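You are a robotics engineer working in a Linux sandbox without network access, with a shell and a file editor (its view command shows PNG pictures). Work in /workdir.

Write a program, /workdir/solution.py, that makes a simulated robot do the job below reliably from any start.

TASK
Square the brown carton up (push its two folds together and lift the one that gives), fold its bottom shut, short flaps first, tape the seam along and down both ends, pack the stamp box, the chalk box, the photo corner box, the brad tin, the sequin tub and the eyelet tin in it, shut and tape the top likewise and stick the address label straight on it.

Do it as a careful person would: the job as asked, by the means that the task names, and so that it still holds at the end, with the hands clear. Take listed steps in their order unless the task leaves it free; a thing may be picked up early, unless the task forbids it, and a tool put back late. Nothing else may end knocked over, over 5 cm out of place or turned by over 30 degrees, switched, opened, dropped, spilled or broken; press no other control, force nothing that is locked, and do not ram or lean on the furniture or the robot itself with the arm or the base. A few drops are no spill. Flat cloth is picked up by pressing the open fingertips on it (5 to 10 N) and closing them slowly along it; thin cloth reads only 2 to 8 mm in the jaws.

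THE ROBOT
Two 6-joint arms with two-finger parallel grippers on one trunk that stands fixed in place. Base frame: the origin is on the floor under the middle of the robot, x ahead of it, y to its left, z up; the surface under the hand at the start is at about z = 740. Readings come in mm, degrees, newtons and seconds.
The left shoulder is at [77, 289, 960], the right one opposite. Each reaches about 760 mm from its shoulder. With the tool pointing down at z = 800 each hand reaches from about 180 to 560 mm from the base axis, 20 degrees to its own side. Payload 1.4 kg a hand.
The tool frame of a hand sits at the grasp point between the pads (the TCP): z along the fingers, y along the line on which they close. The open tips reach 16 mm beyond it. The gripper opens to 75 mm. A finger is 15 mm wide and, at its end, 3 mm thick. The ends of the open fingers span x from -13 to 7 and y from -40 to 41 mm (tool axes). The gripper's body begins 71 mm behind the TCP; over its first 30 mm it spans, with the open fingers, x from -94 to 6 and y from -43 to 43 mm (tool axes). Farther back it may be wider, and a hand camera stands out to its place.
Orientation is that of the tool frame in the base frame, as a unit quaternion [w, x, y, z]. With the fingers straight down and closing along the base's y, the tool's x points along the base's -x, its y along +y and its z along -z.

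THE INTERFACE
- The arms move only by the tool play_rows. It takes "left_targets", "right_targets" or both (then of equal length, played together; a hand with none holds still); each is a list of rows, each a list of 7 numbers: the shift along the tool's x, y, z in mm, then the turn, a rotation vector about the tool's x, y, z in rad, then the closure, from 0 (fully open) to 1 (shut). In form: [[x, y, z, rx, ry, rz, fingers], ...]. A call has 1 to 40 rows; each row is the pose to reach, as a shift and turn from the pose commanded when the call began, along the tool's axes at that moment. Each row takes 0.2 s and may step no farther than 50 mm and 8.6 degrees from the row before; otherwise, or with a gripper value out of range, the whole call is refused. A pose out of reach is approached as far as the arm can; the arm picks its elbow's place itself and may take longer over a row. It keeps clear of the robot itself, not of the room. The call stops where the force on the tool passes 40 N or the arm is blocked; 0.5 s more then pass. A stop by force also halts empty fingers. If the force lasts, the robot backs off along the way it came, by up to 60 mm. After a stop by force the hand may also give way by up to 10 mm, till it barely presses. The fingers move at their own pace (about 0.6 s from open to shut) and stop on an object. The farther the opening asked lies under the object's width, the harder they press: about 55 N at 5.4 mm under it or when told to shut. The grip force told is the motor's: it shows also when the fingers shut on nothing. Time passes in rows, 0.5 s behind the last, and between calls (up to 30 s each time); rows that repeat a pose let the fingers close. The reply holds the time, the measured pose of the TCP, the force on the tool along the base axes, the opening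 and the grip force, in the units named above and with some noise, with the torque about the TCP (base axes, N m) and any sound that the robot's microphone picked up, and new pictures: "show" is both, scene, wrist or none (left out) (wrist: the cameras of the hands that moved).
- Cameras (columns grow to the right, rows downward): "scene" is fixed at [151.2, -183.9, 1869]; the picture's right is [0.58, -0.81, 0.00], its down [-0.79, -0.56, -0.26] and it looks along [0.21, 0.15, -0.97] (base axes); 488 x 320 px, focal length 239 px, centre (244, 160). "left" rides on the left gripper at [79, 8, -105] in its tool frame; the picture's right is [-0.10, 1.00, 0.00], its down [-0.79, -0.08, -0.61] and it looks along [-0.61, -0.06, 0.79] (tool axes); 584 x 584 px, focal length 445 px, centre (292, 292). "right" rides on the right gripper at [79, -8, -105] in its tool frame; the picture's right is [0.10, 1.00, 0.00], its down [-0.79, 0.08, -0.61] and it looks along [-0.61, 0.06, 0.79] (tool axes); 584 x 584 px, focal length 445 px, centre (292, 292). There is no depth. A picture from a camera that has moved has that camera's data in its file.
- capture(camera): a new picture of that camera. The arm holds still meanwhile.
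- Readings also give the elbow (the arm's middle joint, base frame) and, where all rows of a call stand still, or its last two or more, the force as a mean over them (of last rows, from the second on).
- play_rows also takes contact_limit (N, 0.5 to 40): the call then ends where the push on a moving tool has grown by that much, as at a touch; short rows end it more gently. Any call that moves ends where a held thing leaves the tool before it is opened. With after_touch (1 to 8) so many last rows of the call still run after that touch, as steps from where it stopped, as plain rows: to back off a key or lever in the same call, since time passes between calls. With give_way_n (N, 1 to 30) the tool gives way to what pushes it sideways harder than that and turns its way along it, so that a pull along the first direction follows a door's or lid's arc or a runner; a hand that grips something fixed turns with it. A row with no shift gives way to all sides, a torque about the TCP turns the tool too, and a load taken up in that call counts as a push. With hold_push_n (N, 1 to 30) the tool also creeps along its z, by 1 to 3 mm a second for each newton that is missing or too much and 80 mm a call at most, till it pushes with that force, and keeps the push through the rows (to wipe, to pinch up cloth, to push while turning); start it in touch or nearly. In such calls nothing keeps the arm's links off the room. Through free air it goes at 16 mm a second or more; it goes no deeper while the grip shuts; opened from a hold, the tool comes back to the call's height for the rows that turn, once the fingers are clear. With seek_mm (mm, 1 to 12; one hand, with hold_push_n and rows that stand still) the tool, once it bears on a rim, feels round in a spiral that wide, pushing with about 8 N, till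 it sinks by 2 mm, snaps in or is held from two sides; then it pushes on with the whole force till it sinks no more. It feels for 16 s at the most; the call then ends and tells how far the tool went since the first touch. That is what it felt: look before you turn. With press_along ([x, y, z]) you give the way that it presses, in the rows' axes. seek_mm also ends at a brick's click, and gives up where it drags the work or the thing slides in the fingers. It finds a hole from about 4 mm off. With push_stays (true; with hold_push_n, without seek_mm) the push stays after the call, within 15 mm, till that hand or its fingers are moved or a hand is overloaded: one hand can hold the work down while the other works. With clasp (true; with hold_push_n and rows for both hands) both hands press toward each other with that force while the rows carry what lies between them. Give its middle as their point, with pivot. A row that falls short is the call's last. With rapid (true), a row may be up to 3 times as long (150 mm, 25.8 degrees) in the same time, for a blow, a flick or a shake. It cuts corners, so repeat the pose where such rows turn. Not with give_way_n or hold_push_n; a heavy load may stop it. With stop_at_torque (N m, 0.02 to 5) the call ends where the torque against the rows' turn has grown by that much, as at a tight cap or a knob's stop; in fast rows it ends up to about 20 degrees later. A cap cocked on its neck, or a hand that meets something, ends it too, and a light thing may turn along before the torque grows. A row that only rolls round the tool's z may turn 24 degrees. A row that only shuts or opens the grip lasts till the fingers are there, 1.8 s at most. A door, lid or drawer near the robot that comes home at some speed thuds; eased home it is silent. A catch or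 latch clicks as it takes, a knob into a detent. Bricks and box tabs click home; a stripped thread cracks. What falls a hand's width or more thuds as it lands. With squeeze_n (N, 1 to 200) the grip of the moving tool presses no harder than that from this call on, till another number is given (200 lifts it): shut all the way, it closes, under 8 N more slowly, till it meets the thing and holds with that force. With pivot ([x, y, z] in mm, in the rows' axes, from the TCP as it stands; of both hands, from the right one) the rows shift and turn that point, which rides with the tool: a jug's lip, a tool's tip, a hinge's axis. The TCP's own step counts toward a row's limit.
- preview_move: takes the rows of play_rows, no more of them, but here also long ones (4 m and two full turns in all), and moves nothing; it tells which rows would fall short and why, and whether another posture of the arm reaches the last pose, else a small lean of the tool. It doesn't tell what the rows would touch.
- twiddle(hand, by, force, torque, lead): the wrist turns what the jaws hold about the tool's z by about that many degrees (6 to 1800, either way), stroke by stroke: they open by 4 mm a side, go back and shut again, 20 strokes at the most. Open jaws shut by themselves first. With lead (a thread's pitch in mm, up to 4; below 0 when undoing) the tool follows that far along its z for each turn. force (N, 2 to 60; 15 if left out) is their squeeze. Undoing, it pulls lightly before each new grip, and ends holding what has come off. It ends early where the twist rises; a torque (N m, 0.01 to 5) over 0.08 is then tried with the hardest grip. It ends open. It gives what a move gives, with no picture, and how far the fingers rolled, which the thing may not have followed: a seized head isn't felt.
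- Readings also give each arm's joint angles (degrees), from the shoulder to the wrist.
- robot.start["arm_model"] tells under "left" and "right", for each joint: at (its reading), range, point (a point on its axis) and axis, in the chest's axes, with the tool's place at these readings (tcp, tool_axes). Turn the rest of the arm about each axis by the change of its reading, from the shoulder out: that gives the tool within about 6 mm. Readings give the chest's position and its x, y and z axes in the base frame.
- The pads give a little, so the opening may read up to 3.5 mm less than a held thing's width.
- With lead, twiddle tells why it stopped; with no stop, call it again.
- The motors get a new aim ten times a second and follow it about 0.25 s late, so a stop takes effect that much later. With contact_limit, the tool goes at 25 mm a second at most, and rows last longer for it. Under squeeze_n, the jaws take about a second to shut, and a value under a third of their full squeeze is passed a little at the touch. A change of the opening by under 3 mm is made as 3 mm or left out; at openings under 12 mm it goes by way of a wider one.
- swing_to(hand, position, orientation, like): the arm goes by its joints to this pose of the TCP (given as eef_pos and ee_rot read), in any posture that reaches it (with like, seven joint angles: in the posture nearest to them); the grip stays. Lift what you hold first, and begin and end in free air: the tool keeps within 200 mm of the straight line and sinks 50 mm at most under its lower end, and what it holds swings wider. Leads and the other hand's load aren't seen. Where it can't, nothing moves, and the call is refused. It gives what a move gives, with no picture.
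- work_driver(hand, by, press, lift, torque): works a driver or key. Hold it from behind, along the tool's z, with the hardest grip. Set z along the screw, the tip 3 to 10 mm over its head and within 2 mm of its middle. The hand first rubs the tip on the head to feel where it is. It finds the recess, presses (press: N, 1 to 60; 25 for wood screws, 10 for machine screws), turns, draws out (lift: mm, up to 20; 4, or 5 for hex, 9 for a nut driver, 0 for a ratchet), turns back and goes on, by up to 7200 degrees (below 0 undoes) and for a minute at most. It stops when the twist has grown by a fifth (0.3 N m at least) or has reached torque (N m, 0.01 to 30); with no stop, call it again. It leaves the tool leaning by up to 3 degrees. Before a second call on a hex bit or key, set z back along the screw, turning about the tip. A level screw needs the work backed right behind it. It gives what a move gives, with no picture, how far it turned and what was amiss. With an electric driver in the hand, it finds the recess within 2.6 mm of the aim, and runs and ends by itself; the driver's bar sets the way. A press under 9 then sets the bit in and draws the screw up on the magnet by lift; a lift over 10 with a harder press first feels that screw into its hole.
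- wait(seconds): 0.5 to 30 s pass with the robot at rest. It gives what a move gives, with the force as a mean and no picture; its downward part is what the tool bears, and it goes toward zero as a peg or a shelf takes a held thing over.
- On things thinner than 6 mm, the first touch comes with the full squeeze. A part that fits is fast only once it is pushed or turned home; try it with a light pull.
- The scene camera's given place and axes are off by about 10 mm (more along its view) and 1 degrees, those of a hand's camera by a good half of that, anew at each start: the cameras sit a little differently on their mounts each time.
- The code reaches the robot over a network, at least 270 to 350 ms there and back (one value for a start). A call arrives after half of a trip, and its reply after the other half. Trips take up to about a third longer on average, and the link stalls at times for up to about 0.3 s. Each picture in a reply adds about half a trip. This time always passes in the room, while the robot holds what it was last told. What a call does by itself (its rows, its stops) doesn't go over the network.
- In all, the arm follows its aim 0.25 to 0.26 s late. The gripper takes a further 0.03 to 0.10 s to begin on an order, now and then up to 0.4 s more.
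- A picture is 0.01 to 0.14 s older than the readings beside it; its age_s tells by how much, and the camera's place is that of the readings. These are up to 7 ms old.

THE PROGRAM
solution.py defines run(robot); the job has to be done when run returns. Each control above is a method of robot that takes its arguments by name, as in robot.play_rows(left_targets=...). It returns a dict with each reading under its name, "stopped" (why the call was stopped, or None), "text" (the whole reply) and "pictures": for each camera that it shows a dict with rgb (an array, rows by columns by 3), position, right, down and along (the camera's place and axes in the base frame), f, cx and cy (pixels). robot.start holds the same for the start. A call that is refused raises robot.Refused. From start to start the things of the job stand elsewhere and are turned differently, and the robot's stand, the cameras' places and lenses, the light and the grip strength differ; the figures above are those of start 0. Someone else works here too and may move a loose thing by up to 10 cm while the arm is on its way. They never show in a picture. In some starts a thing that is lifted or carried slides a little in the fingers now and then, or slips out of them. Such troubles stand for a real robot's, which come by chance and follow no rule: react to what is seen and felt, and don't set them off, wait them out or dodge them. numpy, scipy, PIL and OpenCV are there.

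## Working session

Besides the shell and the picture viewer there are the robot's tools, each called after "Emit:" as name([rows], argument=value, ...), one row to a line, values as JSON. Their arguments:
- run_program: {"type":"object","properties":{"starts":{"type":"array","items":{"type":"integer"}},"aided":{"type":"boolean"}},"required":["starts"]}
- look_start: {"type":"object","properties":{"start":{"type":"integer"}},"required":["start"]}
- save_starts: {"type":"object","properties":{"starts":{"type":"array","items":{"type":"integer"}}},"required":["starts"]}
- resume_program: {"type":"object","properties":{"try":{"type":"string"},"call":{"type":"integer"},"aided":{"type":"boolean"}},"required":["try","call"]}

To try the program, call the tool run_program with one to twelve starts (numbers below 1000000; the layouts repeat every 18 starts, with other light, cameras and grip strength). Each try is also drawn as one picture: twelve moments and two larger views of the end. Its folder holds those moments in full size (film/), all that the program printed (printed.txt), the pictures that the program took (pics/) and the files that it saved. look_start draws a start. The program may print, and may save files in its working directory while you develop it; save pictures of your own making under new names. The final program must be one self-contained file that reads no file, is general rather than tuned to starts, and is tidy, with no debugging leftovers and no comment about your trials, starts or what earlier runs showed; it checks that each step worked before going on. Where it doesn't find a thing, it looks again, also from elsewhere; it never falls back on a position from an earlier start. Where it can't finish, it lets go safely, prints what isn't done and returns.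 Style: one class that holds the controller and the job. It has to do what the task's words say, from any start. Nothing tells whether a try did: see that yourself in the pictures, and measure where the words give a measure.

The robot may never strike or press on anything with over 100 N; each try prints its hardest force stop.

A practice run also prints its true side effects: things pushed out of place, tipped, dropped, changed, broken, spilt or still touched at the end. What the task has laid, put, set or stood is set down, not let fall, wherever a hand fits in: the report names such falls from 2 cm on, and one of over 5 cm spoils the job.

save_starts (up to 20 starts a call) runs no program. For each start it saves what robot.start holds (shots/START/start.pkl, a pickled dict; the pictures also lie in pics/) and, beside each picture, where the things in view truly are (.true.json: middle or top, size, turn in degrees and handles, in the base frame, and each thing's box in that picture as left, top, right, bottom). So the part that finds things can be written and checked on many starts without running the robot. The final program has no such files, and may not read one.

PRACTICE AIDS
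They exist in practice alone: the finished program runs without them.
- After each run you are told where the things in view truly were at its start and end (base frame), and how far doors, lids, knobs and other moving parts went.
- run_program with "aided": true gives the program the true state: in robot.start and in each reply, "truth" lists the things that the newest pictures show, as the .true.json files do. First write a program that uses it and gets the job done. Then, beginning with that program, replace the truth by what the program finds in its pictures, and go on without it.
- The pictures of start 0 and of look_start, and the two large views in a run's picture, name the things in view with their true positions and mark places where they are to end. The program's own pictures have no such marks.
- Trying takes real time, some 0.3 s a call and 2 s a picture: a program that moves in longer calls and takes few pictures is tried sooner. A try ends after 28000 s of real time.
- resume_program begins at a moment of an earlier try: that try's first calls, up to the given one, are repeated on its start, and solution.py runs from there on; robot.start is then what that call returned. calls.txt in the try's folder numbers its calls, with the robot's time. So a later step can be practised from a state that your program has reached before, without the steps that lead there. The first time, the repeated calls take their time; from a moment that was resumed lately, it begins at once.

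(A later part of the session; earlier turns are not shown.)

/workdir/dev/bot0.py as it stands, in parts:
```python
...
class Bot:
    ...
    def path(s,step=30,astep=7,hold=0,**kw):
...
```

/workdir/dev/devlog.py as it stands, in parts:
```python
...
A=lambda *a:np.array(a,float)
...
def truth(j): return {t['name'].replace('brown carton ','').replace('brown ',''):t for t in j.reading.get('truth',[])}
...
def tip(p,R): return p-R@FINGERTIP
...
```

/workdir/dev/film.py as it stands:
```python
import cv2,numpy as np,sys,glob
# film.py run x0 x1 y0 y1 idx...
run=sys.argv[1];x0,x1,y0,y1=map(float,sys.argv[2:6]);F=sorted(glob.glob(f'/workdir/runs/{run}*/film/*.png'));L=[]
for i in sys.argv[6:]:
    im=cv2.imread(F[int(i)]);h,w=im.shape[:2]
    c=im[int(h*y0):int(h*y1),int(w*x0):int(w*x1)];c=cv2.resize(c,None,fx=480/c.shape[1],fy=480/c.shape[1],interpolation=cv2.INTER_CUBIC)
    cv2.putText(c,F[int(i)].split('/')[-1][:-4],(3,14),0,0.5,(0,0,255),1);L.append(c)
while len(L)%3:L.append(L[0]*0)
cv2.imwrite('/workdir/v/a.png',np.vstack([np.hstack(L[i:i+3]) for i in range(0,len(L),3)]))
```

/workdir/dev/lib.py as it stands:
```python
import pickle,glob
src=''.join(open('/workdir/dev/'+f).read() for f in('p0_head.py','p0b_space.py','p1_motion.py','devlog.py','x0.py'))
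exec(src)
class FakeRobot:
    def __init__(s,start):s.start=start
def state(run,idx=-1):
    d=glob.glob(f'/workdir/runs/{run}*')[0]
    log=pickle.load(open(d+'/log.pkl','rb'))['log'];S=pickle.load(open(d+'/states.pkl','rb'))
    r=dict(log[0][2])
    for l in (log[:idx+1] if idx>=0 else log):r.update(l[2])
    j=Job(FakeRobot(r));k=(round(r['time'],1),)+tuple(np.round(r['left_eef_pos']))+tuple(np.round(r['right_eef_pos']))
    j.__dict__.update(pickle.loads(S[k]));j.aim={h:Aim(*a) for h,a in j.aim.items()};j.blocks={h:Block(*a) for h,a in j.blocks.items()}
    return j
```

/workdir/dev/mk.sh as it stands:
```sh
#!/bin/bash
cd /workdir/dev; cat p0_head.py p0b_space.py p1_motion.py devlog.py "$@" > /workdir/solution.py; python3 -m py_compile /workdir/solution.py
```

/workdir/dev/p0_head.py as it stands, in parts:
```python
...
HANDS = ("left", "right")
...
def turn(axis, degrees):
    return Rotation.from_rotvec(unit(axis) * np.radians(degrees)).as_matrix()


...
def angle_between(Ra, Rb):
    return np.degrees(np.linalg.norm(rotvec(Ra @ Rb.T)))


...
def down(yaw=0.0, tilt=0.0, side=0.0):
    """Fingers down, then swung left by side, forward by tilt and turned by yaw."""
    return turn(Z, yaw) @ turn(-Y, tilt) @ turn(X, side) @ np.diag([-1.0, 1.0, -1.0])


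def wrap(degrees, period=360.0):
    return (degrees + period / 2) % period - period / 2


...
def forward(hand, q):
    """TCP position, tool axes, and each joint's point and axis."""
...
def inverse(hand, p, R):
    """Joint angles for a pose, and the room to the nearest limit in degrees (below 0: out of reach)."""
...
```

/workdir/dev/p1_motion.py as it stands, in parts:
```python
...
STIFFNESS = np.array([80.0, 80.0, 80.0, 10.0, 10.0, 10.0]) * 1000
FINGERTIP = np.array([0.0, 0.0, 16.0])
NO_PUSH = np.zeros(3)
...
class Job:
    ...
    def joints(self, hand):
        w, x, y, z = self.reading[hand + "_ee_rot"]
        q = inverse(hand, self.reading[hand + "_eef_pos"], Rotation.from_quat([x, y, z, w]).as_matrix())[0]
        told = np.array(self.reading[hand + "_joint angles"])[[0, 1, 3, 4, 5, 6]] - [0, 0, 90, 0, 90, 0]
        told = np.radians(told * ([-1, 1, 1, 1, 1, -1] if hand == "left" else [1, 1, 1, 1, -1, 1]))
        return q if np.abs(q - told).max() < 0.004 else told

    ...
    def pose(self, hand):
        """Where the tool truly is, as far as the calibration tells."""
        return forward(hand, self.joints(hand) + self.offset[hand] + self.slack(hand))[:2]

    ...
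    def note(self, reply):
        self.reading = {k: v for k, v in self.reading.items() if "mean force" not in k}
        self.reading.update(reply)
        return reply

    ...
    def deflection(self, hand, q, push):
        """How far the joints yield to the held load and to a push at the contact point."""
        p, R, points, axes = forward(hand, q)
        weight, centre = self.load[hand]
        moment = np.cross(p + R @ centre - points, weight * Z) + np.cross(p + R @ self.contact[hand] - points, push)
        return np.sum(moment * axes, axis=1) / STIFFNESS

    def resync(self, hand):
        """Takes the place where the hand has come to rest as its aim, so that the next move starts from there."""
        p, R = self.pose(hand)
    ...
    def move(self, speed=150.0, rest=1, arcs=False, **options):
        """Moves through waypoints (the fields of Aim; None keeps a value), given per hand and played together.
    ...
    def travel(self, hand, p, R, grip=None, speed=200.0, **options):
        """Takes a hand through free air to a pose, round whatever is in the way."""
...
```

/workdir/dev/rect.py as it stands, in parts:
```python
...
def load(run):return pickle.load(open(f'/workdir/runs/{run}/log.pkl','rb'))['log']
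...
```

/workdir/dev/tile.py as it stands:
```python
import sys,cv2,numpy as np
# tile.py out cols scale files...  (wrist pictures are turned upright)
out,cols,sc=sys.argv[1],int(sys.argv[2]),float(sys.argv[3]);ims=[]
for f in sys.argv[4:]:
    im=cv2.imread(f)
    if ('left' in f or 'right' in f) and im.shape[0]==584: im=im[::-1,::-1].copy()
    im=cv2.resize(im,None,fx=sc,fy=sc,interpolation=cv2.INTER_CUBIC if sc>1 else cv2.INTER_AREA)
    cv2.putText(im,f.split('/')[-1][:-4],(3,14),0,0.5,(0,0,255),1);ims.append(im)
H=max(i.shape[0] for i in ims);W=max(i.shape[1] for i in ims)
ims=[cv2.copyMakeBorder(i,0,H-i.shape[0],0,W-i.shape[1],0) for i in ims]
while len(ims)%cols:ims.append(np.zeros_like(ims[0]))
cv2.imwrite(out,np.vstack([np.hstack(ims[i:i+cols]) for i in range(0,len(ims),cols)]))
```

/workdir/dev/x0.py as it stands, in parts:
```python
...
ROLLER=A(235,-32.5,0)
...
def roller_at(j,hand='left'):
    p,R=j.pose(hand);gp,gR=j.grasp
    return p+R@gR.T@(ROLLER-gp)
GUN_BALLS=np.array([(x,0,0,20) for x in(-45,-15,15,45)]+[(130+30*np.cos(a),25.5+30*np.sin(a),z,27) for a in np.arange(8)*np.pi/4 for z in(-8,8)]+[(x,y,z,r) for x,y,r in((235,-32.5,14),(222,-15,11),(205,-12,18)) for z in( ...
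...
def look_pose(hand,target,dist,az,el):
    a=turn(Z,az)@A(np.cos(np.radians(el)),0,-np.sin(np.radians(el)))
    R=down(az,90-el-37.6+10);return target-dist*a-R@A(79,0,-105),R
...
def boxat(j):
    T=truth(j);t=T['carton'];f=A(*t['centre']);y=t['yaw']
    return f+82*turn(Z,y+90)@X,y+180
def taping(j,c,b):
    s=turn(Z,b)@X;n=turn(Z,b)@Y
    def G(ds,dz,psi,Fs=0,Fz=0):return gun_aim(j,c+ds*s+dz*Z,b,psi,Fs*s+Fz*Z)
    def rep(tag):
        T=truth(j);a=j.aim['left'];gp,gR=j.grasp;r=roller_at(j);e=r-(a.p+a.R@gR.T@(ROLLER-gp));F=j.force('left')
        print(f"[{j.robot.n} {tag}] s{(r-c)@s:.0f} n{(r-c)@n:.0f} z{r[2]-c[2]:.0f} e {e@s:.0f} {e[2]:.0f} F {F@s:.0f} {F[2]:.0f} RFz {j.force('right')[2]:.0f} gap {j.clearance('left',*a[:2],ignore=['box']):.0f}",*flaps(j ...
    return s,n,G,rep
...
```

```bash
cd /workdir/dev; cat > e26.py <<'EOF'
def experiment(j):
    j.note(j.robot.capture(camera='scene'));c,b=boxat(j);c[2]=926;b=wrap(b);print(c,b)
    s,n,G,rep=taping(j,c,b)
    j.travel('left',*G(-160,-60,-66)[:3])
    R=down(b+45,55);H=lambda dz,F,g=0:(tip(c+78*s+dz*Z,R),R,g,-F*Z)
    j.contact['right']=FINGERTIP
    j.travel('right',*H(75,0)[:3])
    j.move(right=[H(40,2),H(20,7),H(10,9),H(4,11,0.3)],speed=60,rest=4,show='scene');rep('holder')
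    c,b=boxat(j);c[2]=926;b=wrap(b);print(c,b);s,n,G,rep=taping(j,c,b)
    j.move(left=[G(-143,-60,-66),G(-130,-60,-66),G(-126,-60,-66,6.5)],right=[(None,None,None,-11*Z-2*s)],speed=40,rest=3,show='scene');rep('wall')
    j.move(left=[G(-126,-35,-67,6),G(-126,-15,-68,4),G(-126,0,-70,1),G(-124,15,-72)],speed=30,rest=2,show='scene');rep('up')
    j.move(left=[G(-100,16,-76)],speed=30,rest=2,show='scene');rep('over')
    j.move(left=[G(-100,12,-80,0,-9),G(-80,12,-85,0,-9)],speed=30,rest=2,show='scene');rep('top')
    j.move(right=[H(4,5,.3),H(10,0,.3),H(40,0,.3)],speed=60,rest=2,show='scene');rep('holder off')
    j.travel('right',*look_pose('right',c+10*s,300,80,30),0,show='both')
    for s1,psi in((-20,-105),(40,-125),(100,-145)):
        j.move(left=[G(s1,12,psi,0,-9)],speed=40,rest=2,show='scene');rep('top')
    j.note(j.robot.capture(camera='right'))
EOF
./mk.sh x0.py e26.py
```

```text
(no output)
```

Emit:
resume_program(try="067_start10", call=96, aided=true)

```text
start 10: the program ran to its end; ended at 383 s after 14 calls; force stops 0; side effects: swap gun is still touched; picture: runs/068_start10/film.png
truly, at the start (base frame, mm): brown carton middle [425.0, 120.0, 743.0], turned -90.0 degrees; stamp box middle [292.0, -210.0, 756.0], turned -115.0 degrees; brown carton inside top [380.0, 120.0, 825.0], turned -90.0 degrees; chalk box middle [455.0, -221.0, 752.0], turned 52.0 degrees; photo corner box middle [447.0, -447.0, 757.0], turned -46.0 degrees; brad tin middle [598.0, -246.0, 752.0], turned -57.0 degrees; sequin tub middle [318.0, -399.0, 759.0], turned -71.0 degrees; eyelet tin middle [584.0, 459.0, 755.0], turned -74.0 degrees; address label middle [545.0, -358.0, 815.0], turned -90.0 degrees; brown carton left bottom flap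 middle [338.0, 150.0, 750.0], turned to 0.0 degrees (shut 90.0, open 0.0); brown carton front bottom flap middle [334.0, 120.0, 743.0], turned to 0.0 degrees (shut 90.0, open 0.0); brown carton left wall middle [425.0, 150.0, 750.0], turned to 2.0 degrees (shut 90.0, open 0.0); brown carton back bottom flap middle [334.0, -40.0, 753.0], turned to 0.0 degrees (shut 90.0, open 0.0); brown carton back wall middle [425.0, -40.0, 753.0], turned to 178.0 degrees (shut 90.0, open 0.0); brown carton left top flap middle [512.0, 150.0, 750.0], turned to 0.0 degrees (shut 90.0, open 0.0); brown carton front top flap middle [516.0, 120.0, 743.0], turned to 0.0 degrees (shut 90.0, open 0.0)
truly, at the end (base frame, mm): brown carton middle [703.0, 236.0, 907.0], turned 172.0 degrees; stamp box middle [292.0, -210.0, 756.0], turned -115.0 degrees; chalk box middle [455.0, -221.0, 752.0], turned 52.0 degrees; photo corner box middle [447.0, -447.0, 757.0], turned -46.0 degrees; brad tin middle [598.0, -246.0, 752.0], turned -57.0 degrees; eyelet tin middle [592.0, 478.0, 755.0], turned -83.0 degrees; address label middle [545.0, -358.0, 815.0], turned -90.0 degrees; red tape gun middle [586.0, 206.0, 1036.0], turned -153.0 degrees; brown carton right bottom flap middle [650.0, 159.0, 984.0], turned to 88.8 degrees (shut 90.0, open 0.0); brown carton right wall middle [592.0, 170.0, 963.0], turned to 87.7 degrees (shut 90.0, open 0.0); brown carton front bottom flap middle [735.0, 197.0, 972.0], turned to 53.1 degrees (shut 90.0, open 0.0); brown carton back bottom flap middle [715.0, 101.0, 973.0], turned to 52.8 degrees (shut 90.0, open 0.0); brown carton right top flap middle [549.0, 178.0, 887.0], turned to 0.1 degrees (shut 90.0, open 0.0); brown carton back wall middle [673.0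, 76.0, 907.0], turned to 92.3 degrees (shut 90.0, open 0.0); brown carton front top flap middle [659.0, 245.0, 828.0], turned to 0.3 degrees (shut 90.0, open 0.0); brown carton back top flap middle [628.0, 85.0, 828.0], turned to 0.9 degrees (shut 90.0, open 0.0)
truly, parts that move: brown carton left bottom flap turns from 90 (shut) to 0 (open) degrees: 0 at the start, 0 to 90.2 on the way, 88.9 at the end; brown carton front bottom flap turns from 90 (shut) to 0 (open) degrees: 0 at the start, -1.4 to 90.3 on the way, 53.1 at the end; brown carton left wall turns from 90 (shut) to 0 (open) degrees: 2 at the start, 2 to 89.1 on the way, 87.6 at the end; brown carton back bottom flap turns from 90 (shut) to 0 (open) degrees: 0 at the start, 0 to 90.3 on the way, 52.8 at the end; brown carton back wall turns from 90 (shut) to 0 (open) degrees: 178 at the start, 90.9 to 178 on the way, 92.3 at the end; brown carton left top flap turns from 90 (shut) to 0 (open) degrees: 0 at the start, 0 to 1 on the way, 0.9 at the end; brown carton front top flap turns from 90 (shut) to 0 (open) degrees: 0 at the start, -4 to 2.5 on the way, 0.3 at the end; brown carton right bottom flap turns from 90 (shut) to 0 (open) degrees: 87.4 at the start, 87.4 to 90.2 on the way, 88.8 at the end
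state 1.0 /workdir/runs/067_start10/states.pkl
[421.5 111.6 926. ] 28.0
[4 holder] s-161 n2 z-65 e -1 -5 F 1 0 RFz 13 gap 6 90.2 90.2 90.3 90.3 [383.0, 184.0, 873.0] -152.0 90 []
[421.5 111.6 926. ] 28.0
  TEXT 5 stopped in row 11 (right hand): the arm was blocked (hand on something outside); the commanded pose is now the measured one
[5 wall] s-119 n8 z-62 e 1 1 F -8 -4 RFz 14 gap 26 89.6 89.6 85.8 86.2 [390.0, 186.0, 873.0] -151.0 90 []
[6 up] s-121 n-6 z26 e 3 11 F -3 -10 RFz 2 gap 67 89.4 89.5 78.3 81.0 [402.0, 187.0, 873.0] -148.0 90 []
[7 over] s-98 n-6 z21 e 2 5 F -3 -11 RFz 2 gap 55 89.4 89.5 77.5 80.6 [403.0, 187.0, 873.0] -148.0 90 []
[8 top] s-120 n57 z-59 e -40 -71 F -5 -9 RFz 1 gap 42 89.4 89.4 76.8 80.0 [403.0, 187.0, 873.0] -148.0 90 []
[9 holder off] s-120 n56 z-58 e -40 -70 F -5 -8 RFz -3 gap 51 89.3 89.0 61.1 59.2 [400.0, 186.0, 873.0] -148.0 90 []
[11 top] s-44 n21 z-25 e -24 -37 F -8 -7 RFz 4 gap 28 88.9 88.2 53.0 52.8 [485.0, 175.0, 873.0] -160.0 90 []
[12 top] s48 n4 z-15 e 8 -27 F -11 -6 RFz 4 gap 82 89.0 88.8 53.2 52.8 [595.0, 217.0, 903.0] -177.0 91 []
[13 top] s132 n0 z-23 e 32 -35 F -18 -4 RFz 3 gap 61 88.9 88.8 53.1 52.8 [703.0, 236.0, 907.0] 172.0 91 []
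```

```bash
cd /workdir/dev; cat > /tmp/t.py <<'EOF'
exec(open('/workdir/dev/lib.py').read())
j=state('068',4)
for h in HANDS:
    q=j.joints(h);p,R=forward(h,q)[:2];pc,Rc=forward(h,j.command[h])[:2]
    print(h,np.degrees(q),np.degrees(j.command[h]-q),pc-p,np.linalg.norm(pc-p),angle_between(R,Rc))
h='right';a=j.aim[h];q=inverse(h,a.p,a.R)[0];s=turn(Z,28)@X
for push in(-11*Z-2*s,-11*Z,-9*Z,-9*Z-4*s):
    d=j.deflection(h,q,push);pc,Rc=forward(h,q+d)[:2];print(push,np.degrees(d),pc-a.p,np.linalg.norm(pc-a.p))
log=pickle.load(open(glob.glob('/workdir/runs/068*')[0]+'/log.pkl','rb'))['log']
print(log[5][2]['text'][:1500]);print(np.array(log[5][1]['right_targets']))
EOF
python3 /tmp/t.py
```

```text
left [-82.  -30.4  69.4 -39.1  19.8  24.5] [ 0.  -0.1 -0.9 -6.1  0.9  1.8] [ 4.  -2.3 31.9] 32.247100781716085 6.7204388921524565
right [ 40.4  45.2 -25.1  20.6  27.5 -21.1] [-0.4  5.   3.9  8.9 -3.4  0. ] [-30.7 -43.7 -94.5] 108.5307422672914 18.171458121382756
[ -1.8  -0.9 -11. ] [ 0.3  4.8  3.5 12.2 -1.8  0.4] [-47.7 -42.4 -94.6] 114.08423508962875
[ -0.  -0. -11.] [ 0.   4.7  3.2 10.1 -2.7  0. ] [-36.  -39.9 -90.3] 105.01006524914426
[-0. -0. -9.] [ 0.   3.9  2.7  8.3 -2.2  0. ] [-28.3 -31.7 -75.3] 86.46419615512632
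[-3.5 -1.9 -9. ] [ 0.6  3.9  3.3 12.5 -0.3  0.7] [-51.5 -36.6 -84.6] 105.57497648990928
time: 351.2
left_eef_pos: [213.3, -6.3, 1041.1]
left_ee_rot: [0.668, 0.492, 0.515, -0.217]
left_wrist_force: [-0.4, 1.0, 0.2]
left_mean force: [-3.11, -10.13, -3.67]
left_moment: [-0.24, 0.0, 0.03]
left_width: 21.8
left_grasp_force: 55.0
left_joint angles: [71.1, -34.5, 0.0, 160.0, -34.7, 99.3, -25.5]
left_elbow: [18.0, 422.0, 1178.0]
right_eef_pos: [484.7, 145.2, 946.3]
right_ee_rot: [0.381, -0.534, 0.698, 0.287]
right_wrist_force: [-0.2, 0.2, 2.2]
right_mean force: [3.87, 3.61, 13.78]
right_moment: [-0.08, 0.09, -0.08]
right_width: 52.8
right_grasp_force: 0.4
right_joint angles: [40.4, 45.0, 0.0, 65.0, 18.1, 62.1, -20.6]
right_elbow: [217.0, -166.0, 1146.9]
left joints allow a turn about the tool's z of: [90.0, -140.0]
right joints allow a turn about the tool's z of: [140.0, -90.0]
chest position: [0.2, 0.1, 960.1]
chest axes: [[1.0, 0.0, 0.0001], [0.0, 1.0, 0.0], [-0.0001, 0.0, 1.0]]
stops so far: 1
stopped in row 11 (right hand): the arm was blocked (hand on something outside); the commanded pose is now the measured one
[[ 2.8  3.2  0.2 -0.   0.   0.   0.3]
 [ 5.6  6.4  0.4 -0.   0.   0.   0.3]
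 [ 8.4  9.5  0.5 -0.   0.   0.   0.3]
 [ 8.4  9.5  0.5 -0.   0.   0.   0.3]
 [ 8.4  9.5  0.5 -0.   0.   0.   0.3]
 [ 8.4  9.5  0.5 -0.   0.   0.   0.3]
 [ 8.4  9.5  0.5 -0.   0.   0.   0.3]
 [ 8.4  9.5  0.5 -0.   0.   0.   0.3]
 [ 8.4  9.5  0.5 -0.   0.   0.   0.3]
 [ 8.4  9.5  0.5 -0.   0.   0.   0.3]
 [ 8.4  9.5  0.5 -0.   0.   0.   0.3]]
```

```bash
cd /workdir/dev; cat > /tmp/t.py <<'EOF'
exec(open('/workdir/dev/lib.py').read())
import re,os
ok=[];bad=[]
for d in sorted(glob.glob('/workdir/runs/*')):
    if not os.path.exists(d+'/states.pkl'):continue
    try:log=pickle.load(open(d+'/log.pkl','rb'))['log'];S=pickle.load(open(d+'/states.pkl','rb'))
    except Exception:continue
    r=dict(log[0][2])
    for i,(name,kw,rep) in enumerate(log[1:],1):
        k=(round(r['time'],1),)+tuple(np.round(r['left_eef_pos']))+tuple(np.round(r['right_eef_pos']))
        r.update(rep)
        if name!='play_rows' or k not in S:continue
        st=pickle.loads(S[k]);m=re.search(r'stopped in row (\d+) \((\w+) hand\): the arm was blocked',rep['text'])
        for h in HANDS:
            if h+'_targets' not in kw:continue
            p0,R0=forward(h,st['command'][h])[:2];rows=np.array(kw[h+'_targets'])
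            row=rows[int(m[1])-1] if m else rows[-1]
            pc=p0+R0@row[:3];Rc=R0@Rotation.from_rotvec(row[3:6]).as_matrix()
            w,x,y,z=rep[h+'_ee_rot'];R=Rotation.from_quat([x,y,z,w]).as_matrix();p=A(*rep[h+'_eef_pos'])
            dq=np.degrees(inverse(h,pc,Rc)[0]-inverse(h,p,R)[0])
            e=(d[-11:],i,h,round(np.linalg.norm(pc-p)),round(angle_between(R,Rc),1),dq.round(),(m[1],len(rows)) if m else '')
            if m and m[2]==h:bad.append(e)
            elif not rep['stopped']:ok.append(e)
for e in bad:print('BAD',*e)
for e in sorted(ok,key=lambda e:-e[3])[:7]:print('ok mm',*e)
for e in sorted(ok,key=lambda e:-e[4])[:7]:print('ok deg',*e)
EOF
python3 /tmp/t.py
```

```text
BAD 050_start10 10 right 147 27.2 [-0.  7.  5. 14. -7. -0.] ('11', 11)
BAD 051_start10 13 right 146 24.5 [-0.  8.  4. 13. -1. -1.] ('4', 4)
BAD 051_start10 17 right 138 23.2 [ 0.  7.  4. 12. -3.  1.] ('6', 6)
BAD 054_start10 13 left 110 21.7 [ 1.  3.  4. 15. -0.  1.] ('7', 7)
BAD 054_start10 14 left 120 24.1 [ 1.  4.  3. 18. -0.  1.] ('9', 9)
BAD 062_start10 6 right 132 25.0 [ 0.  6.  5. 14. -2.  0.] ('12', 12)
BAD 068_start10 5 right 128 23.0 [-0.  5.  4. 13. -3. -0.] ('11', 11)
ok mm 021_start10 15 right 143 27.9 [  7.   1.  -5. -12.  23.   7.] 
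ok mm 051_start10 21 right 136 22.9 [-0.  7.  3. 12. -1. -0.] 
ok mm 051_start10 25 right 136 22.7 [-0.  7.  3. 12. -1. -0.] 
ok mm 058_start10 3 left 130 13.2 [ 32.   7.  -7.   6. -30. -11.] 
ok mm 056_start10 11 right 123 19.6 [ 0.  8.  5.  7. -6. -1.] 
ok mm 054_start10 12 left 121 23.3 [ 0.  5.  4. 14.  1.  1.] 
ok mm 022_start10 3 right 119 23.7 [  6.   0.  -4. -11.  19.   5.] 
ok deg 021_start10 15 right 143 27.9 [  7.   1.  -5. -12.  23.   7.] 
ok deg 063_start10 6 left 97 24.6 [ 28.  -3.  -9.  22. -29. -21.] 
ok deg 022_start10 3 right 119 23.7 [  6.   0.  -4. -11.  19.   5.] 
ok deg 054_start10 12 left 121 23.3 [ 0.  5.  4. 14.  1.  1.] 
ok deg 051_start10 21 right 136 22.9 [-0.  7.  3. 12. -1. -0.] 
ok deg 024_start10 3 right 109 22.8 [  6.   1.  -4. -12.  18.   5.] 
ok deg 051_start10 25 right 136 22.7 [-0.  7.  3. 12. -1. -0.] 
```

```bash
cd /workdir/dev; python3 - <<'EOF'
s=open('/tmp/t.py').read()
s=s.replace("        r.update(rep)\n","        r0=dict(r);r.update(rep)\n")
s=s.replace("(m[1],len(rows)) if m else '')","len(rows),'cmd',round(np.linalg.norm(row[:3])),'moved',round(np.linalg.norm(p-r0[h+'_eef_pos']),1),'F',round(np.linalg.norm(rep.get(h+'_mean force',rep[h+'_wrist_force']))),'still',int((np.abs(rows-rows[-1])[:,:3].max(1)<.1).sum()),'lead0',round(np.linalg.norm(p0-r0[h+'_eef_pos'])))")
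s=s.replace("[:7]:print('ok mm'","[:26]:print('ok mm'").replace("for e in sorted(ok,key=lambda e:-e[4])[:7]:print('ok deg',*e)","")
exec(s)
EOF
```

```text
BAD 050_start10 10 right 147 27.2 [-0.  7.  5. 14. -7. -0.] 11 cmd 198 moved 62.4 F 19 still 3 lead0 12
BAD 051_start10 13 right 146 24.5 [-0.  8.  4. 13. -1. -1.] 4 cmd 24 moved 5.7 F 21 still 4 lead0 117
BAD 051_start10 17 right 138 23.2 [ 0.  7.  4. 12. -3.  1.] 6 cmd 130 moved 0.6 F 5 still 1 lead0 11
BAD 054_start10 13 left 110 21.7 [ 1.  3.  4. 15. -0.  1.] 7 cmd 36 moved 38.0 F 9 still 3 lead0 121
BAD 054_start10 14 left 120 24.1 [ 1.  4.  3. 18. -0.  1.] 9 cmd 131 moved 52.7 F 13 still 3 lead0 0
BAD 062_start10 6 right 132 25.0 [ 0.  6.  5. 14. -2.  0.] 12 cmd 22 moved 10.6 F 15 still 10 lead0 105
BAD 068_start10 5 right 128 23.0 [-0.  5.  4. 13. -3. -0.] 11 cmd 13 moved 11.4 F 15 still 9 lead0 109
ok mm 021_start10 15 right 143 27.9 [  7.   1.  -5. -12.  23.   7.] 10 cmd 158 moved 15.6 F 33 still 2 lead0 13
ok mm 051_start10 21 right 136 22.9 [-0.  7.  3. 12. -1. -0.] 7 cmd 129 moved 9.7 F 23 still 2 lead0 18
ok mm 051_start10 25 right 136 22.7 [-0.  7.  3. 12. -1. -0.] 9 cmd 129 moved 8.4 F 23 still 4 lead0 18
ok mm 058_start10 3 left 130 13.2 [ 32.   7.  -7.   6. -30. -11.] 24 cmd 118 moved 0.4 F 10 still 3 lead0 48
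ok mm 056_start10 11 right 123 19.6 [ 0.  8.  5.  7. -6. -1.] 9 cmd 170 moved 50.7 F 24 still 3 lead0 11
ok mm 054_start10 12 left 121 23.3 [ 0.  5.  4. 14.  1.  1.] 18 cmd 154 moved 9.0 F 16 still 13 lead0 26
ok mm 022_start10 3 right 119 23.7 [  6.   0.  -4. -11.  19.   5.] 8 cmd 134 moved 14.2 F 29 still 2 lead0 12
ok mm 051_start10 12 right 117 19.3 [-0.  6.  3. 10. -1. -1.] 4 cmd 24 moved 2.1 F 17 still 4 lead0 95
ok mm 063_start10 5 left 114 13.4 [ 14.  -8. -11.   9. -15.  -9.] 15 cmd 108 moved 0.1 F 12 still 3 lead0 14
ok mm 062_start10 2 right 111 19.4 [-0.  6.  4.  9. -3.  0.] 10 cmd 16 moved 1.7 F 18 still 8 lead0 98
ok mm 024_start10 3 right 109 22.8 [  6.   1.  -4. -12.  18.   5.] 8 cmd 128 moved 17.6 F 27 still 2 lead0 12
ok mm 068_start10 4 right 109 18.2 [-0.  5.  4.  9. -3.  0.] 11 cmd 174 moved 72.6 F 13 still 5 lead0 11
ok mm 051_start10 29 right 108 17.3 [-0.  6.  3.  8. -1. -0.] 7 cmd 98 moved 5.5 F 21 still 4 lead0 18
ok mm 063_start10 2 right 108 18.4 [-0.  6.  4.  8. -4.  0.] 11 cmd 169 moved 68.2 F 14 still 5 lead0 12
ok mm 062_start10 4 right 105 17.8 [-0.  6.  4.  7. -3.  0.] 8 cmd 9 moved 1.0 F 17 still 7 lead0 111
ok mm 059_start10 13 left 103 20.3 [-1.  3.  4. 12. -5. -6.] 19 cmd 224 moved 100.8 F 13 still 9 lead0 34
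ok mm 058_start10 1 left 99 10.2 [ 23.   2.  -5.  -3. -21. -10.] 12 cmd 65 moved 0.4 F 10 still 3 lead0 48
ok mm 057_start10 3 right 98 16.2 [-0.  6.  4.  6. -3.  0.] 11 cmd 159 moved 66.0 F 18 still 5 lead0 9
ok mm 063_start10 6 left 97 24.6 [ 28.  -3.  -9.  22. -29. -21.] 24 cmd 84 moved 0.1 F 11 still 3 lead0 14
ok mm 051_start10 11 right 95 15.4 [-0.  5.  2.  8. -0. -1.] 5 cmd 32 moved 1.5 F 15 still 4 lead0 65
ok mm 063_start10 4 left 95 11.5 [  4.  -6. -10.   6.  -6.  -5.] 19 cmd 112 moved 47.5 F 12 still 3 lead0 37
ok mm 046_start10 14 right 94 16.3 [ 2. -1.  8. 10. -1. -2.] 10 cmd 87 moved 45.5 F 11 still 3 lead0 53
ok mm 062_start10 8 right 93 17.8 [ 0.  4.  3. 10. -2.  1.] 10 cmd 97 moved 24.0 F 11 still 7 lead0 20
ok mm 021_start10 24 right 92 9.6 [ 2.  8.  2. -1. -5.  0.] 5 cmd 31 moved 35.1 F 17 still 2 lead0 66
ok mm 042_start10 7 right 92 19.0 [ 3.  2.  4. 11.  5.  3.] 10 cmd 71 moved 12.5 F 16 still 3 lead0 20
ok mm 021_start10 16 right 90 16.9 [ 5. -2. -2. -6. 13.  4.] 10 cmd 62 moved 36.6 F 16 still 2 lead0 143
```

```bash
cd /workdir/dev; python3 - <<'EOF'
s=open('p1_motion.py').read()
s=s.replace('''        weight, centre = self.load[hand]
        moment = np.cross(p + R @ centre - points, weight * Z) + np.cross(p + R @ self.contact[hand] - points, push)
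        return np.sum(moment * axes, axis=1) / STIFFNESS
''','''        weight, centre = self.load[hand]
        sag, give = (np.sum(np.cross(p + R @ point - points, force) * axes, axis=1) / STIFFNESS
                     for point, force in ((centre, weight * Z), (self.contact[hand], push)))
        lead = np.linalg.norm(give @ np.cross(axes, p - points))
        return sag + give * min(1.0, (LONGEST_LEAD + 3.3 * np.linalg.norm(push)) / max(lead, 1.0))
''')
s=s.replace("FINGERTIP = ","LONGEST_LEAD = 62.0\nFINGERTIP = ",1)
open('p1_motion.py','w').write(s)
EOF
sed -i "s/,right=\[(None,None,None,-11\*Z-2\*s)\]//; s/H(4,11,0.3)/H(4,11,0.5)/; s/H(4,5,.3),H(10,0,.3),H(40,0,.3)/H(4,5,.5),H(10,0,.5),H(40,0,.5)/" e26.py; ./mk.sh x0.py e26.py
```

```text
(no output)
```

Emit:
resume_program(try="067_start10", call=96, aided=true)

```text
start 10: the program ran to its end; ended at 384 s after 15 calls; force stops 0; side effects: swap gun is still touched; picture: runs/069_start10/film.png
truly, at the start (base frame, mm): brown carton middle [425.0, 120.0, 743.0], turned -90.0 degrees; stamp box middle [292.0, -210.0, 756.0], turned -115.0 degrees; brown carton inside top [380.0, 120.0, 825.0], turned -90.0 degrees; chalk box middle [455.0, -221.0, 752.0], turned 52.0 degrees; photo corner box middle [447.0, -447.0, 757.0], turned -46.0 degrees; brad tin middle [598.0, -246.0, 752.0], turned -57.0 degrees; sequin tub middle [318.0, -399.0, 759.0], turned -71.0 degrees; eyelet tin middle [584.0, 459.0, 755.0], turned -74.0 degrees; address label middle [545.0, -358.0, 815.0], turned -90.0 degrees; brown carton left bottom flap middle [338.0, 150.0, 750.0], turned to 0.0 degrees (shut 90.0, open 0.0); brown carton front bottom flap middle [334.0, 120.0, 743.0], turned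 to 0.0 degrees (shut 90.0, open 0.0); brown carton left wall middle [425.0, 150.0, 750.0], turned to 2.0 degrees (shut 90.0, open 0.0); brown carton back bottom flap middle [334.0, -40.0, 753.0], turned to 0.0 degrees (shut 90.0, open 0.0); brown carton back wall middle [425.0, -40.0, 753.0], turned to 178.0 degrees (shut 90.0, open 0.0); brown carton left top flap middle [512.0, 150.0, 750.0], turned to 0.0 degrees (shut 90.0, open 0.0); brown carton front top flap middle [516.0, 120.0, 743.0], turned to 0.0 degrees (shut 90.0, open 0.0)
truly, at the end (base frame, mm): brown carton middle [708.0, 208.0, 907.0], turned 171.0 degrees; stamp box middle [292.0, -210.0, 756.0], turned -115.0 degrees; chalk box middle [455.0, -221.0, 752.0], turned 52.0 degrees; photo corner box middle [447.0, -447.0, 757.0], turned -46.0 degrees; brad tin middle [598.0, -246.0, 752.0], turned -57.0 degrees; eyelet tin middle [592.0, 478.0, 755.0], turned -83.0 degrees; address label middle [545.0, -358.0, 815.0], turned -90.0 degrees; red tape gun middle [586.0, 201.0, 1024.0], turned -155.0 degrees; brown carton right bottom flap middle [653.0, 132.0, 984.0], turned to 88.8 degrees (shut 90.0, open 0.0); brown carton right wall middle [595.0, 144.0, 963.0], turned to 87.6 degrees (shut 90.0, open 0.0); brown carton front bottom flap middle [739.0, 169.0, 972.0], turned to 53.1 degrees (shut 90.0, open 0.0); brown carton back bottom flap middle [716.0, 71.0, 974.0], turned to 50.9 degrees (shut 90.0, open 0.0); brown carton right top flap middle [553.0, 154.0, 887.0], turned to 0.4 degrees (shut 90.0, open 0.0); brown carton back wall middle [673.0, 48.0, 907.0], turned to 92.4 degrees (shut 90.0, open 0.0); brown carton front top flap middle [663.0, 218.0, 828.0], turned to -0.1 degrees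 (shut 90.0, open 0.0); brown carton back top flap middle [629.0, 59.0, 828.0], turned to 1.1 degrees (shut 90.0, open 0.0)
truly, parts that move: brown carton left bottom flap turns from 90 (shut) to 0 (open) degrees: 0 at the start, 0 to 89.1 on the way, 88.9 at the end; brown carton front bottom flap turns from 90 (shut) to 0 (open) degrees: 0 at the start, 0 to 90.3 on the way, 53.1 at the end; brown carton left wall turns from 90 (shut) to 0 (open) degrees: 2 at the start, 2 to 2 on the way, 2 at the end; brown carton back bottom flap turns from 90 (shut) to 0 (open) degrees: 0 at the start, 0 to 90.2 on the way, 50.9 at the end; brown carton back wall turns from 90 (shut) to 0 (open) degrees: 178 at the start, 90.9 to 178 on the way, 92.4 at the end; brown carton left top flap turns from 90 (shut) to 0 (open) degrees: 0 at the start, 0 to 1 on the way, 1 at the end; brown carton front top flap turns from 90 (shut) to 0 (open) degrees: 0 at the start, -0.7 to 0 on the way, -0.1 at the end; brown carton right bottom flap turns from 90 (shut) to 0 (open) degrees: 88.6 at the start, 87.9 to 90.1 on the way, 88.8 at the end
state 0.0 /workdir/runs/068_start10/states.pkl
[421.5 111.6 926. ] 28.0
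[5 holder] s-160 n-1 z-61 e 0 -1 F 2 -1 RFz 12 gap 6 90.1 90.3 90.2 [383.0, 183.0, 873.0] -152.0 90 []
[421.5 110.6 926. ] 28.0
[6 wall] s-111 n1 z-49 e 15 11 F -6 -2 RFz 11 gap 28 90.1 90.3 90.2 [395.0, 187.0, 873.0] -150.0 90 []
  TEXT 7 heard: rip
[7 up] s-125 n-2 z15 e -1 0 F -2 -10 RFz 11 gap 72 90.1 90.3 90.2 [395.0, 187.0, 873.0] -150.0 90 []
[8 over] s-103 n-5 z16 e -3 -0 F -4 -9 RFz 10 gap 61 90.0 90.3 90.2 [395.0, 187.0, 873.0] -150.0 90 []
  TEXT 9 heard: snap
[9 top] s-123 n62 z-66 e -43 -78 F -5 -8 RFz 10 gap 50 90.0 90.3 90.2 [395.0, 187.0, 873.0] -150.0 90 []
[10 holder off] s-122 n62 z-65 e -42 -77 F -5 -8 RFz -4 gap 51 88.1 57.1 53.2 [394.0, 184.0, 873.0] -151.0 90 []
[12 top] s-48 n27 z-36 e -28 -48 F -8 -7 RFz 0 gap 28 89.0 87.9 53.1 50.9 [495.0, 168.0, 873.0] -167.0 90 []
[13 top] s47 n8 z-26 e 7 -38 F -10 -6 RFz 0 gap 82 89.0 88.8 53.3 50.9 [600.0, 189.0, 904.0] -177.0 91 []
[14 top] s128 n2 z-34 e 28 -46 F -18 -5 RFz 0 gap 62 88.9 88.8 53.1 50.9 [708.0, 208.0, 907.0] 171.0 91 []
```

```bash
cd /workdir/dev; cat > e26.py <<'EOF'
def experiment(j):
    j.note(j.robot.capture(camera='scene'));c,b=boxat(j);c[2]=926;b=wrap(b);print(c,b)
    s,n,G,rep=taping(j,c,b)
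    j.move(left=[G(-100+12,16,-76)],speed=30,rest=2,show='scene') if 0 else None
    j.move(left=[G(-92,15,-78)],speed=30,rest=2,show='scene');rep('over')
    j.move(left=[G(-92,12,-80,0,-9),G(-80,12,-85,0,-9)],speed=30,rest=2,show='scene');rep('top')
    p=j.aim['right'].p
    j.move(right=[(p,None,None,-5*Z),(p+6*Z,None,None,NO_PUSH),(p+40*Z,)],speed=60,rest=2,show='scene');rep('holder off')
    j.travel('right',*look_pose('right',c+10*s,300,80,30),0,show='both')
    for s1,psi in((-20,-105),(40,-125),(90,-145)):
        j.move(left=[G(s1,12,psi,0,-9)],speed=40,rest=2,show='scene');rep('top')
    j.note(j.robot.capture(camera='right'))
EOF
./mk.sh x0.py e26.py; tail -n 12 ../runs/069_start10/calls.txt | cut -c1-100
```

```text
100 346.0 s play_rows
101 349.1 s play_rows
102 352.4 s play_rows
103 357.3 s play_rows
104 360.2 s play_rows
105 363.6 s play_rows
106 366.5 s play_rows
107 368.7 s play_rows
108 373.8 s play_rows
109 378.7 s play_rows
110 383.4 s play_rows
111 384.0 s capture
```

Emit:
resume_program(try="069_start10", call=104, aided=true)

```text
start 10: the program ran to its end; ended at 387 s after 9 calls; force stops 0; side effects: swap gun is still touched; picture: runs/070_start10/film.png
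truly, at the start (base frame, mm): brown carton middle [425.0, 120.0, 743.0], turned -90.0 degrees; stamp box middle [292.0, -210.0, 756.0], turned -115.0 degrees; brown carton inside top [380.0, 120.0, 825.0], turned -90.0 degrees; chalk box middle [455.0, -221.0, 752.0], turned 52.0 degrees; photo corner box middle [447.0, -447.0, 757.0], turned -46.0 degrees; brad tin middle [598.0, -246.0, 752.0], turned -57.0 degrees; sequin tub middle [318.0, -399.0, 759.0], turned -71.0 degrees; eyelet tin middle [584.0, 459.0, 755.0], turned -74.0 degrees; address label middle [545.0, -358.0, 815.0], turned -90.0 degrees; brown carton left bottom flap middle [338.0, 150.0, 750.0], turned to 0.0 degrees (shut 90.0, open 0.0); brown carton front bottom flap middle [334.0, 120.0, 743.0], turned to 0.0 degrees (shut 90.0, open 0.0); brown carton left wall middle [425.0, 150.0, 750.0], turned to 2.0 degrees (shut 90.0, open 0.0); brown carton back bottom flap middle [334.0, -40.0, 753.0], turned to 0.0 degrees (shut 90.0, open 0.0); brown carton back wall middle [425.0, -40.0, 753.0], turned to 178.0 degrees (shut 90.0, open 0.0); brown carton left top flap middle [512.0, 150.0, 750.0], turned to 0.0 degrees (shut 90.0, open 0.0); brown carton front top flap middle [516.0, 120.0, 743.0], turned to 0.0 degrees (shut 90.0, open 0.0)
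truly, at the end (base frame, mm): brown carton middle [611.0, 294.0, 873.0], turned -151.0 degrees; stamp box middle [292.0, -210.0, 756.0], turned -115.0 degrees; brown carton inside top [650.0, 222.0, 917.0], turned -151.0 degrees; chalk box middle [455.0, -221.0, 752.0], turned 52.0 degrees; photo corner box middle [447.0, -447.0, 757.0], turned -46.0 degrees; brad tin middle [598.0, -246.0, 752.0], turned -57.0 degrees; eyelet tin middle [592.0, 478.0, 755.0], turned -83.0 degrees; address label middle [545.0, -358.0, 815.0], turned -90.0 degrees; red tape gun middle [583.0, 202.0, 1028.0], turned -154.0 degrees; brown carton front bottom flap middle [631.0, 258.0, 923.0], turned to 89.9 degrees (shut 90.0, open 0.0); brown carton back bottom flap middle [666.0, 184.0, 923.0], turned to 90.0 degrees (shut 90.0, open 0.0); brown carton right bottom flap middle [586.0, 186.0, 919.0], turned to 89.7 degrees (shut 90.0, open 0.0); brown carton back wall middle [685.0, 148.0, 872.0], turned to 91.8 degrees (shut 90.0, open 0.0); brown carton right wall middle [550.0, 168.0, 873.0], turned to 88.2 degrees (shut 90.0, open 0.0); brown carton front top flap middle [610.0, 295.0, 781.0], turned to 0.1 degrees (shut 90.0, open 0.0); brown carton back top flap middle [684.0, 149.0, 780.0], turned to 0.9 degrees (shut 90.0, open 0.0)
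truly, parts that move: brown carton left bottom flap turns from 90 (shut) to 0 (open) degrees: 0 at the start, 0 to 0 on the way, 0 at the end; brown carton front bottom flap turns from 90 (shut) to 0 (open) degrees: 0 at the start, 0 to 90.3 on the way, 89.9 at the end; brown carton left wall turns from 90 (shut) to 0 (open) degrees: 2 at the start, 2 to 2 on the way, 2 at the end; brown carton back bottom flap turns from 90 (shut) to 0 (open) degrees: 0 at the start, 0 to 90.2 on the way, 90 at the end; brown carton back wall turns from 90 (shut) to 0 (open) degrees: 178 at the start, 91.7 to 178 on the way, 91.8 at the end; brown carton left top flap turns from 90 (shut) to 0 (open) degrees: 0 at the start, 0 to 1 on the way, 1 at the end; brown carton front top flap turns from 90 (shut) to 0 (open) degrees: 0 at the start, -0.7 to 0.1 on the way, 0.1 at the end; brown carton right bottom flap turns from 90 (shut) to 0 (open) degrees: 88.6 at the start, 88.6 to 90.1 on the way, 89.7 at the end
state 1.0 /workdir/runs/069_start10/states.pkl
[436. 116. 926.] 30.0
  TEXT 2 heard: rip
[2 over] s-116 n-11 z15 e -24 0 F -7 -7 RFz 11 gap 45 90.0 90.3 90.2 [395.0, 187.0, 873.0] -150.0 90 []
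  TEXT 3 heard: snap
[3 top] s-122 n58 z-64 e -42 -76 F -5 -9 RFz 10 gap 40 90.0 90.3 90.2 [395.0, 187.0, 873.0] -150.0 90 []
[4 holder off] s-122 n58 z-63 e -42 -75 F -5 -9 RFz -4 gap 41 90.0 90.2 90.2 [395.0, 187.0, 873.0] -150.0 90 []
[6 top] s-48 n28 z-37 e -28 -49 F -8 -7 RFz -0 gap 26 89.8 90.1 90.1 [467.0, 218.0, 873.0] -151.0 90 []
[7 top] s34 n11 z-25 e -6 -37 F -11 -6 RFz 0 gap 83 89.7 90.0 90.0 [548.0, 256.0, 873.0] -155.0 90 []
[8 top] s105 n2 z-28 e 15 -40 F -18 -4 RFz 0 gap 67 89.7 90.0 90.0 [611.0, 294.0, 873.0] -151.0 90 []
```

```bash
cd /workdir/dev; ls ../runs/070_start10/film ../runs/070_start10/pics | head -50; python3 tile.py /workdir/v/a.png 2 1 $(ls ../runs/070_start10/pics/*_right.png | tail -2)
```

```text
../runs/070_start10/film:
00_329s.png
01_349s.png
02_360s.png
03_361s.png
04_363s.png
05_367s.png
06_370s.png
07_372s.png
08_377s.png
09_382s.png
10_386s.png
11_387s.png

../runs/070_start10/pics:
143_scene.json
143_scene.png
144_scene.json
144_scene.png
145_scene.json
145_scene.png
146_scene.json
146_scene.png
147_scene.json
147_scene.png
148_right.json
148_right.png
148_scene.json
148_scene.png
149_scene.json
149_scene.png
150_scene.json
150_scene.png
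151_scene.json
151_scene.png
152_right.json
152_right.png
```

View /workdir/v/a.png

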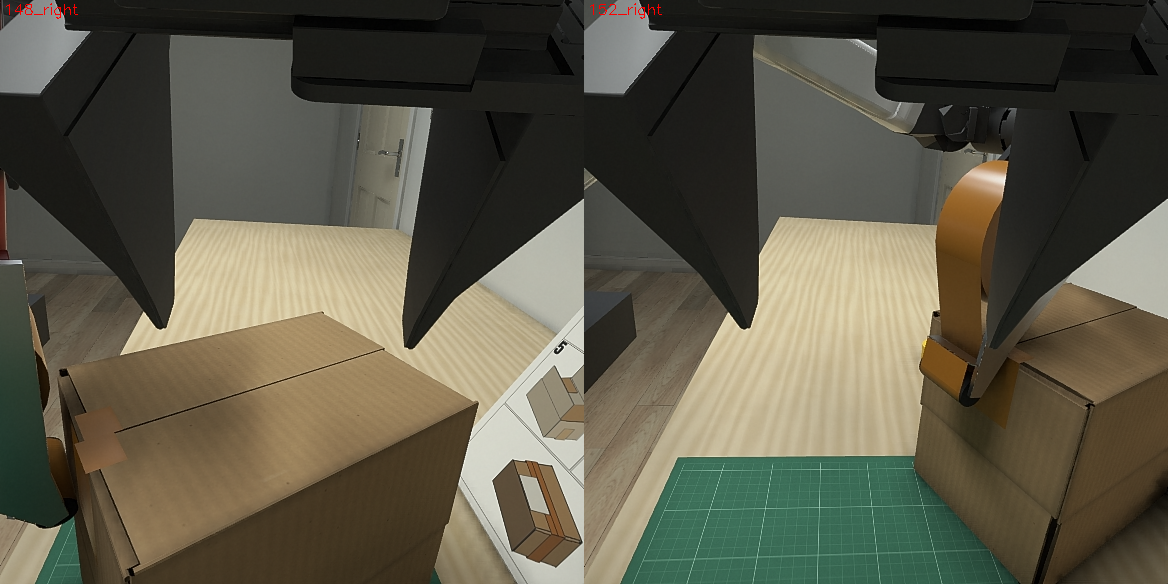

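```bash
cd /workdir/dev; python3 -c "
import cv2;print(cv2.imread('../runs/070_start10/film/04_363s.png').shape)"; python3 film.py 070 0.2 0.8 0.1 0.8 2 4 5
```

```text
(400, 640, 3)
```

View /workdir/v/a.png

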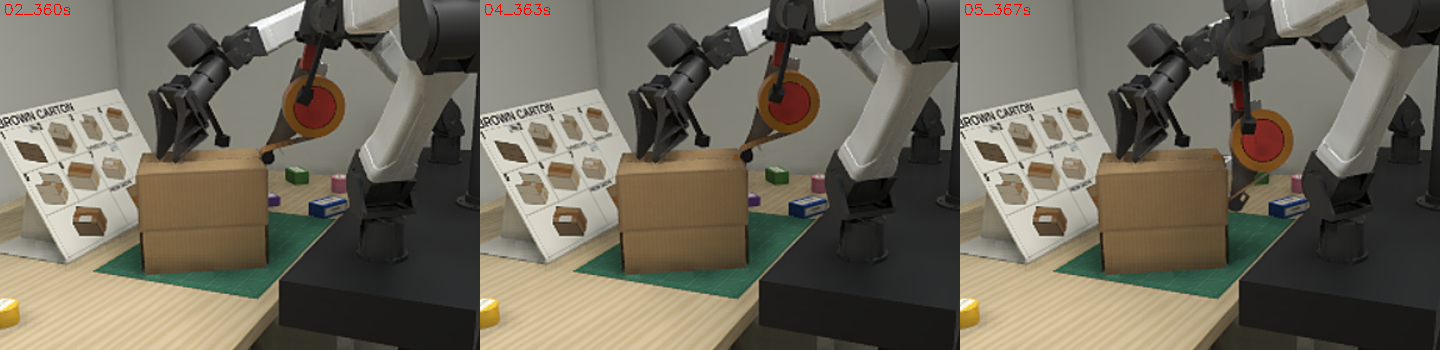

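```bash
cd /workdir/dev; cat > /tmp/t.py <<'EOF'
exec(open('/workdir/dev/lib.py').read())
for run,I in(('069',(5,6,7,8,9)),('070',(2,3,6,7,8))):
  for i in I:
    j=state(run,i);g=truth(j).get('red tape gun');r=roller_at(j);p,R=j.pose('left');gp,gR=j.grasp;Rg=R@gR.T
    print(run,i,r,'psi',round(np.degrees(np.arctan2(Rg[2,0],Rg[:2,0]@(turn(Z,28)@X)[:2]))),'gz',Rg[:,2]*57,'ctr',r+Rg@(A(93,18,0)-ROLLER),g and (g['centre'],g['yaw'],g['tilt'],g['foot_top_z']))
print(g,j.grasp)
print(truth(j)['carton'])
EOF
python3 /tmp/t.py
```

```text
069 5 [280.6  36.  865.2] psi -66 gz [-26.7  50.3   0.4] ctr [189.5 -13.3 974.7] ([189.0, -8.0, 962.0], 30.0, 89, [796.0, 1129.0])
069 6 [322.9  58.9 877.3] psi -64 gz [-28.1  49.6  -0.9] ctr [227.8   6.9 982. ] ([225.0, 10.0, 971.0], 28.0, 90, [806.0, 1136.0])
069 7 [312.   49.9 941.3] psi -72 gz [-26.5  50.4  -0.8] ctr [ 230.2    8.8 1061. ] ([226.0, 11.0, 1049.0], 28.0, 90, [883.0, 1214.0])
069 8 [332.7  57.6 941.7] psi -76 gz [-26.2  50.6  -0.5] ctr [ 258.6   20.6 1067.6] ([254.0, 23.0, 1055.0], 29.0, 89, [891.0, 1220.0])
069 9 [283.6 107.9 860. ] psi -95 gz [-25.3  49.   14.2] ctr [ 266.5   58.  1001.2] ([260.0, 61.0, 992.0], 136.0, 75, [831.0, 1152.0])
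070 2 [341.2  48.2 941.3] psi -81 gz [-25.5  50.9  -1.3] ctr [ 274.4   18.1 1073. ] ([268.0, 19.0, 1062.0], 23.0, 90, [900.0, 1224.0])
070 3 [301.5 105.9 862.2] psi -95 gz [-27.3  48.2  13.4] ctr [ 284.3   56.9 1003.7] ([278.0, 59.0, 994.0], 138.0, 76, [834.0, 1155.0])
070 6 [380.6 116.6 889.4] psi -112 gz [-28.   49.1   7.1] ctr [ 395.1  103.4 1038.8] ([388.0, 103.0, 1033.0], -168.0, 83, [865.0, 1201.0])
070 7 [460.3 142.5 901. ] psi -126 gz [-27.5  49.9   3. ] ctr [ 501.5  156.5 1045.2] ([494.0, 155.0, 1041.0], -157.0, 87, [880.0, 1203.0])
070 8 [526.1 170.2 898.2] psi -138 gz [-26.5  50.5   0.1] ctr [ 590.2  203.6 1030.4] ([583.0, 202.0, 1028.0], -154.0, 90, [881.0, 1176.0])
{'name': 'red tape gun', 'centre': [583.0, 202.0, 1028.0], 'size': [307.0, 125.0, 58.0], 'yaw': -154.0, 'tilt': 90, 'foot_top_z': [881.0, 1176.0], 'handles': [[657.0, 238.0, 1076.0]]} (array([ 24.1,   0. , -11.2]), array([[ 1., -0.,  0.],
       [-0., -1.,  0.],
       [ 0.,  0., -1.]]))
{'name': 'brown carton', 'centre': [611.0, 294.0, 873.0], 'size': [220.0, 101.0, 4.0], 'yaw': -151.0, 'tilt': 90, 'foot_top_z': [822.0, 924.0]}
```

```bash
cd /workdir/dev; cat >> x0.py <<'EOF'
def regrasp_truth(j):
    g=truth(j)['red tape gun'];p,R=j.pose('left');gp,gR=j.grasp;Rg=R@gR.T
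    gp=Rg.T@(p-A(*g['centre']))+A(93.5,18,0);print('grasp',j.grasp[0],gp);j.grasp=(gp,gR)
    j.load['left']=(4.5,gR.T@(A(90,12,0)-gp));j.contact['left']=gR.T@(ROLLER-gp)
    j.carried['left']=np.c_[(GUN_BALLS[:,:3]-gp)@gR,GUN_BALLS[:,3]]
EOF
cat > e26.py <<'EOF'
def experiment(j):
    j.note(j.robot.capture(camera='scene'));c,b=boxat(j);c[2]=926;b=wrap(b);print(c,b)
    s,n,G,rep=taping(j,c,b)
    j.travel('left',*G(-160,-60,-66)[:3],show='scene');regrasp_truth(j)
    R=down(b+45,55);H=lambda dz,F,g=0:(tip(c+78*s+dz*Z,R),R,g,-F*Z)
    j.contact['right']=FINGERTIP
    j.travel('right',*H(75,0)[:3])
    j.move(right=[H(40,2),H(20,7),H(10,9),H(4,11,0.5)],speed=60,rest=4,show='scene');rep('holder')
    j.move(left=[G(-143,-60,-66),G(-130,-60,-66),G(-126,-60,-66,6.5)],speed=40,rest=3,show='scene');rep('wall')
    c=c+s*((roller_at(j)-c)@s+126);s,n,G,rep=taping(j,c,b)
    j.move(left=[G(-126,-35,-67,6,1),G(-126,-12,-68,5,1.5),G(-126,4,-70,4,1)],speed=30,rest=2,show='scene');rep('up')
    for dz in(10,16,22):
        if (roller_at(j)-c)@s>-112:break
        j.move(left=[G(-126,dz,-70,4)],speed=30,rest=2,show='scene');rep('up')
    j.move(left=[G(-100,12,-74,2,-3),G(-90,12,-78,2,-8),G(-70,12,-85,2,-8)],speed=30,rest=2,show='scene');rep('top')
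    p=j.aim['right'].p
    j.move(right=[(p,None,None,-5*Z),(p+6*Z,None,None,NO_PUSH),(p+40*Z,)],speed=60,rest=2,show='scene');rep('holder off')
    j.travel('right',*look_pose('right',c+10*s,300,80,30),0,show='both')
    for s1,psi in((-20,-105),(40,-125),(85,-145)):
        j.move(left=[G(s1,12,psi,2,-8)],speed=40,rest=2,show='scene');rep('top')
    j.note(j.robot.capture(camera='right'))
EOF
./mk.sh x0.py e26.py
```

```text
(no output)
```

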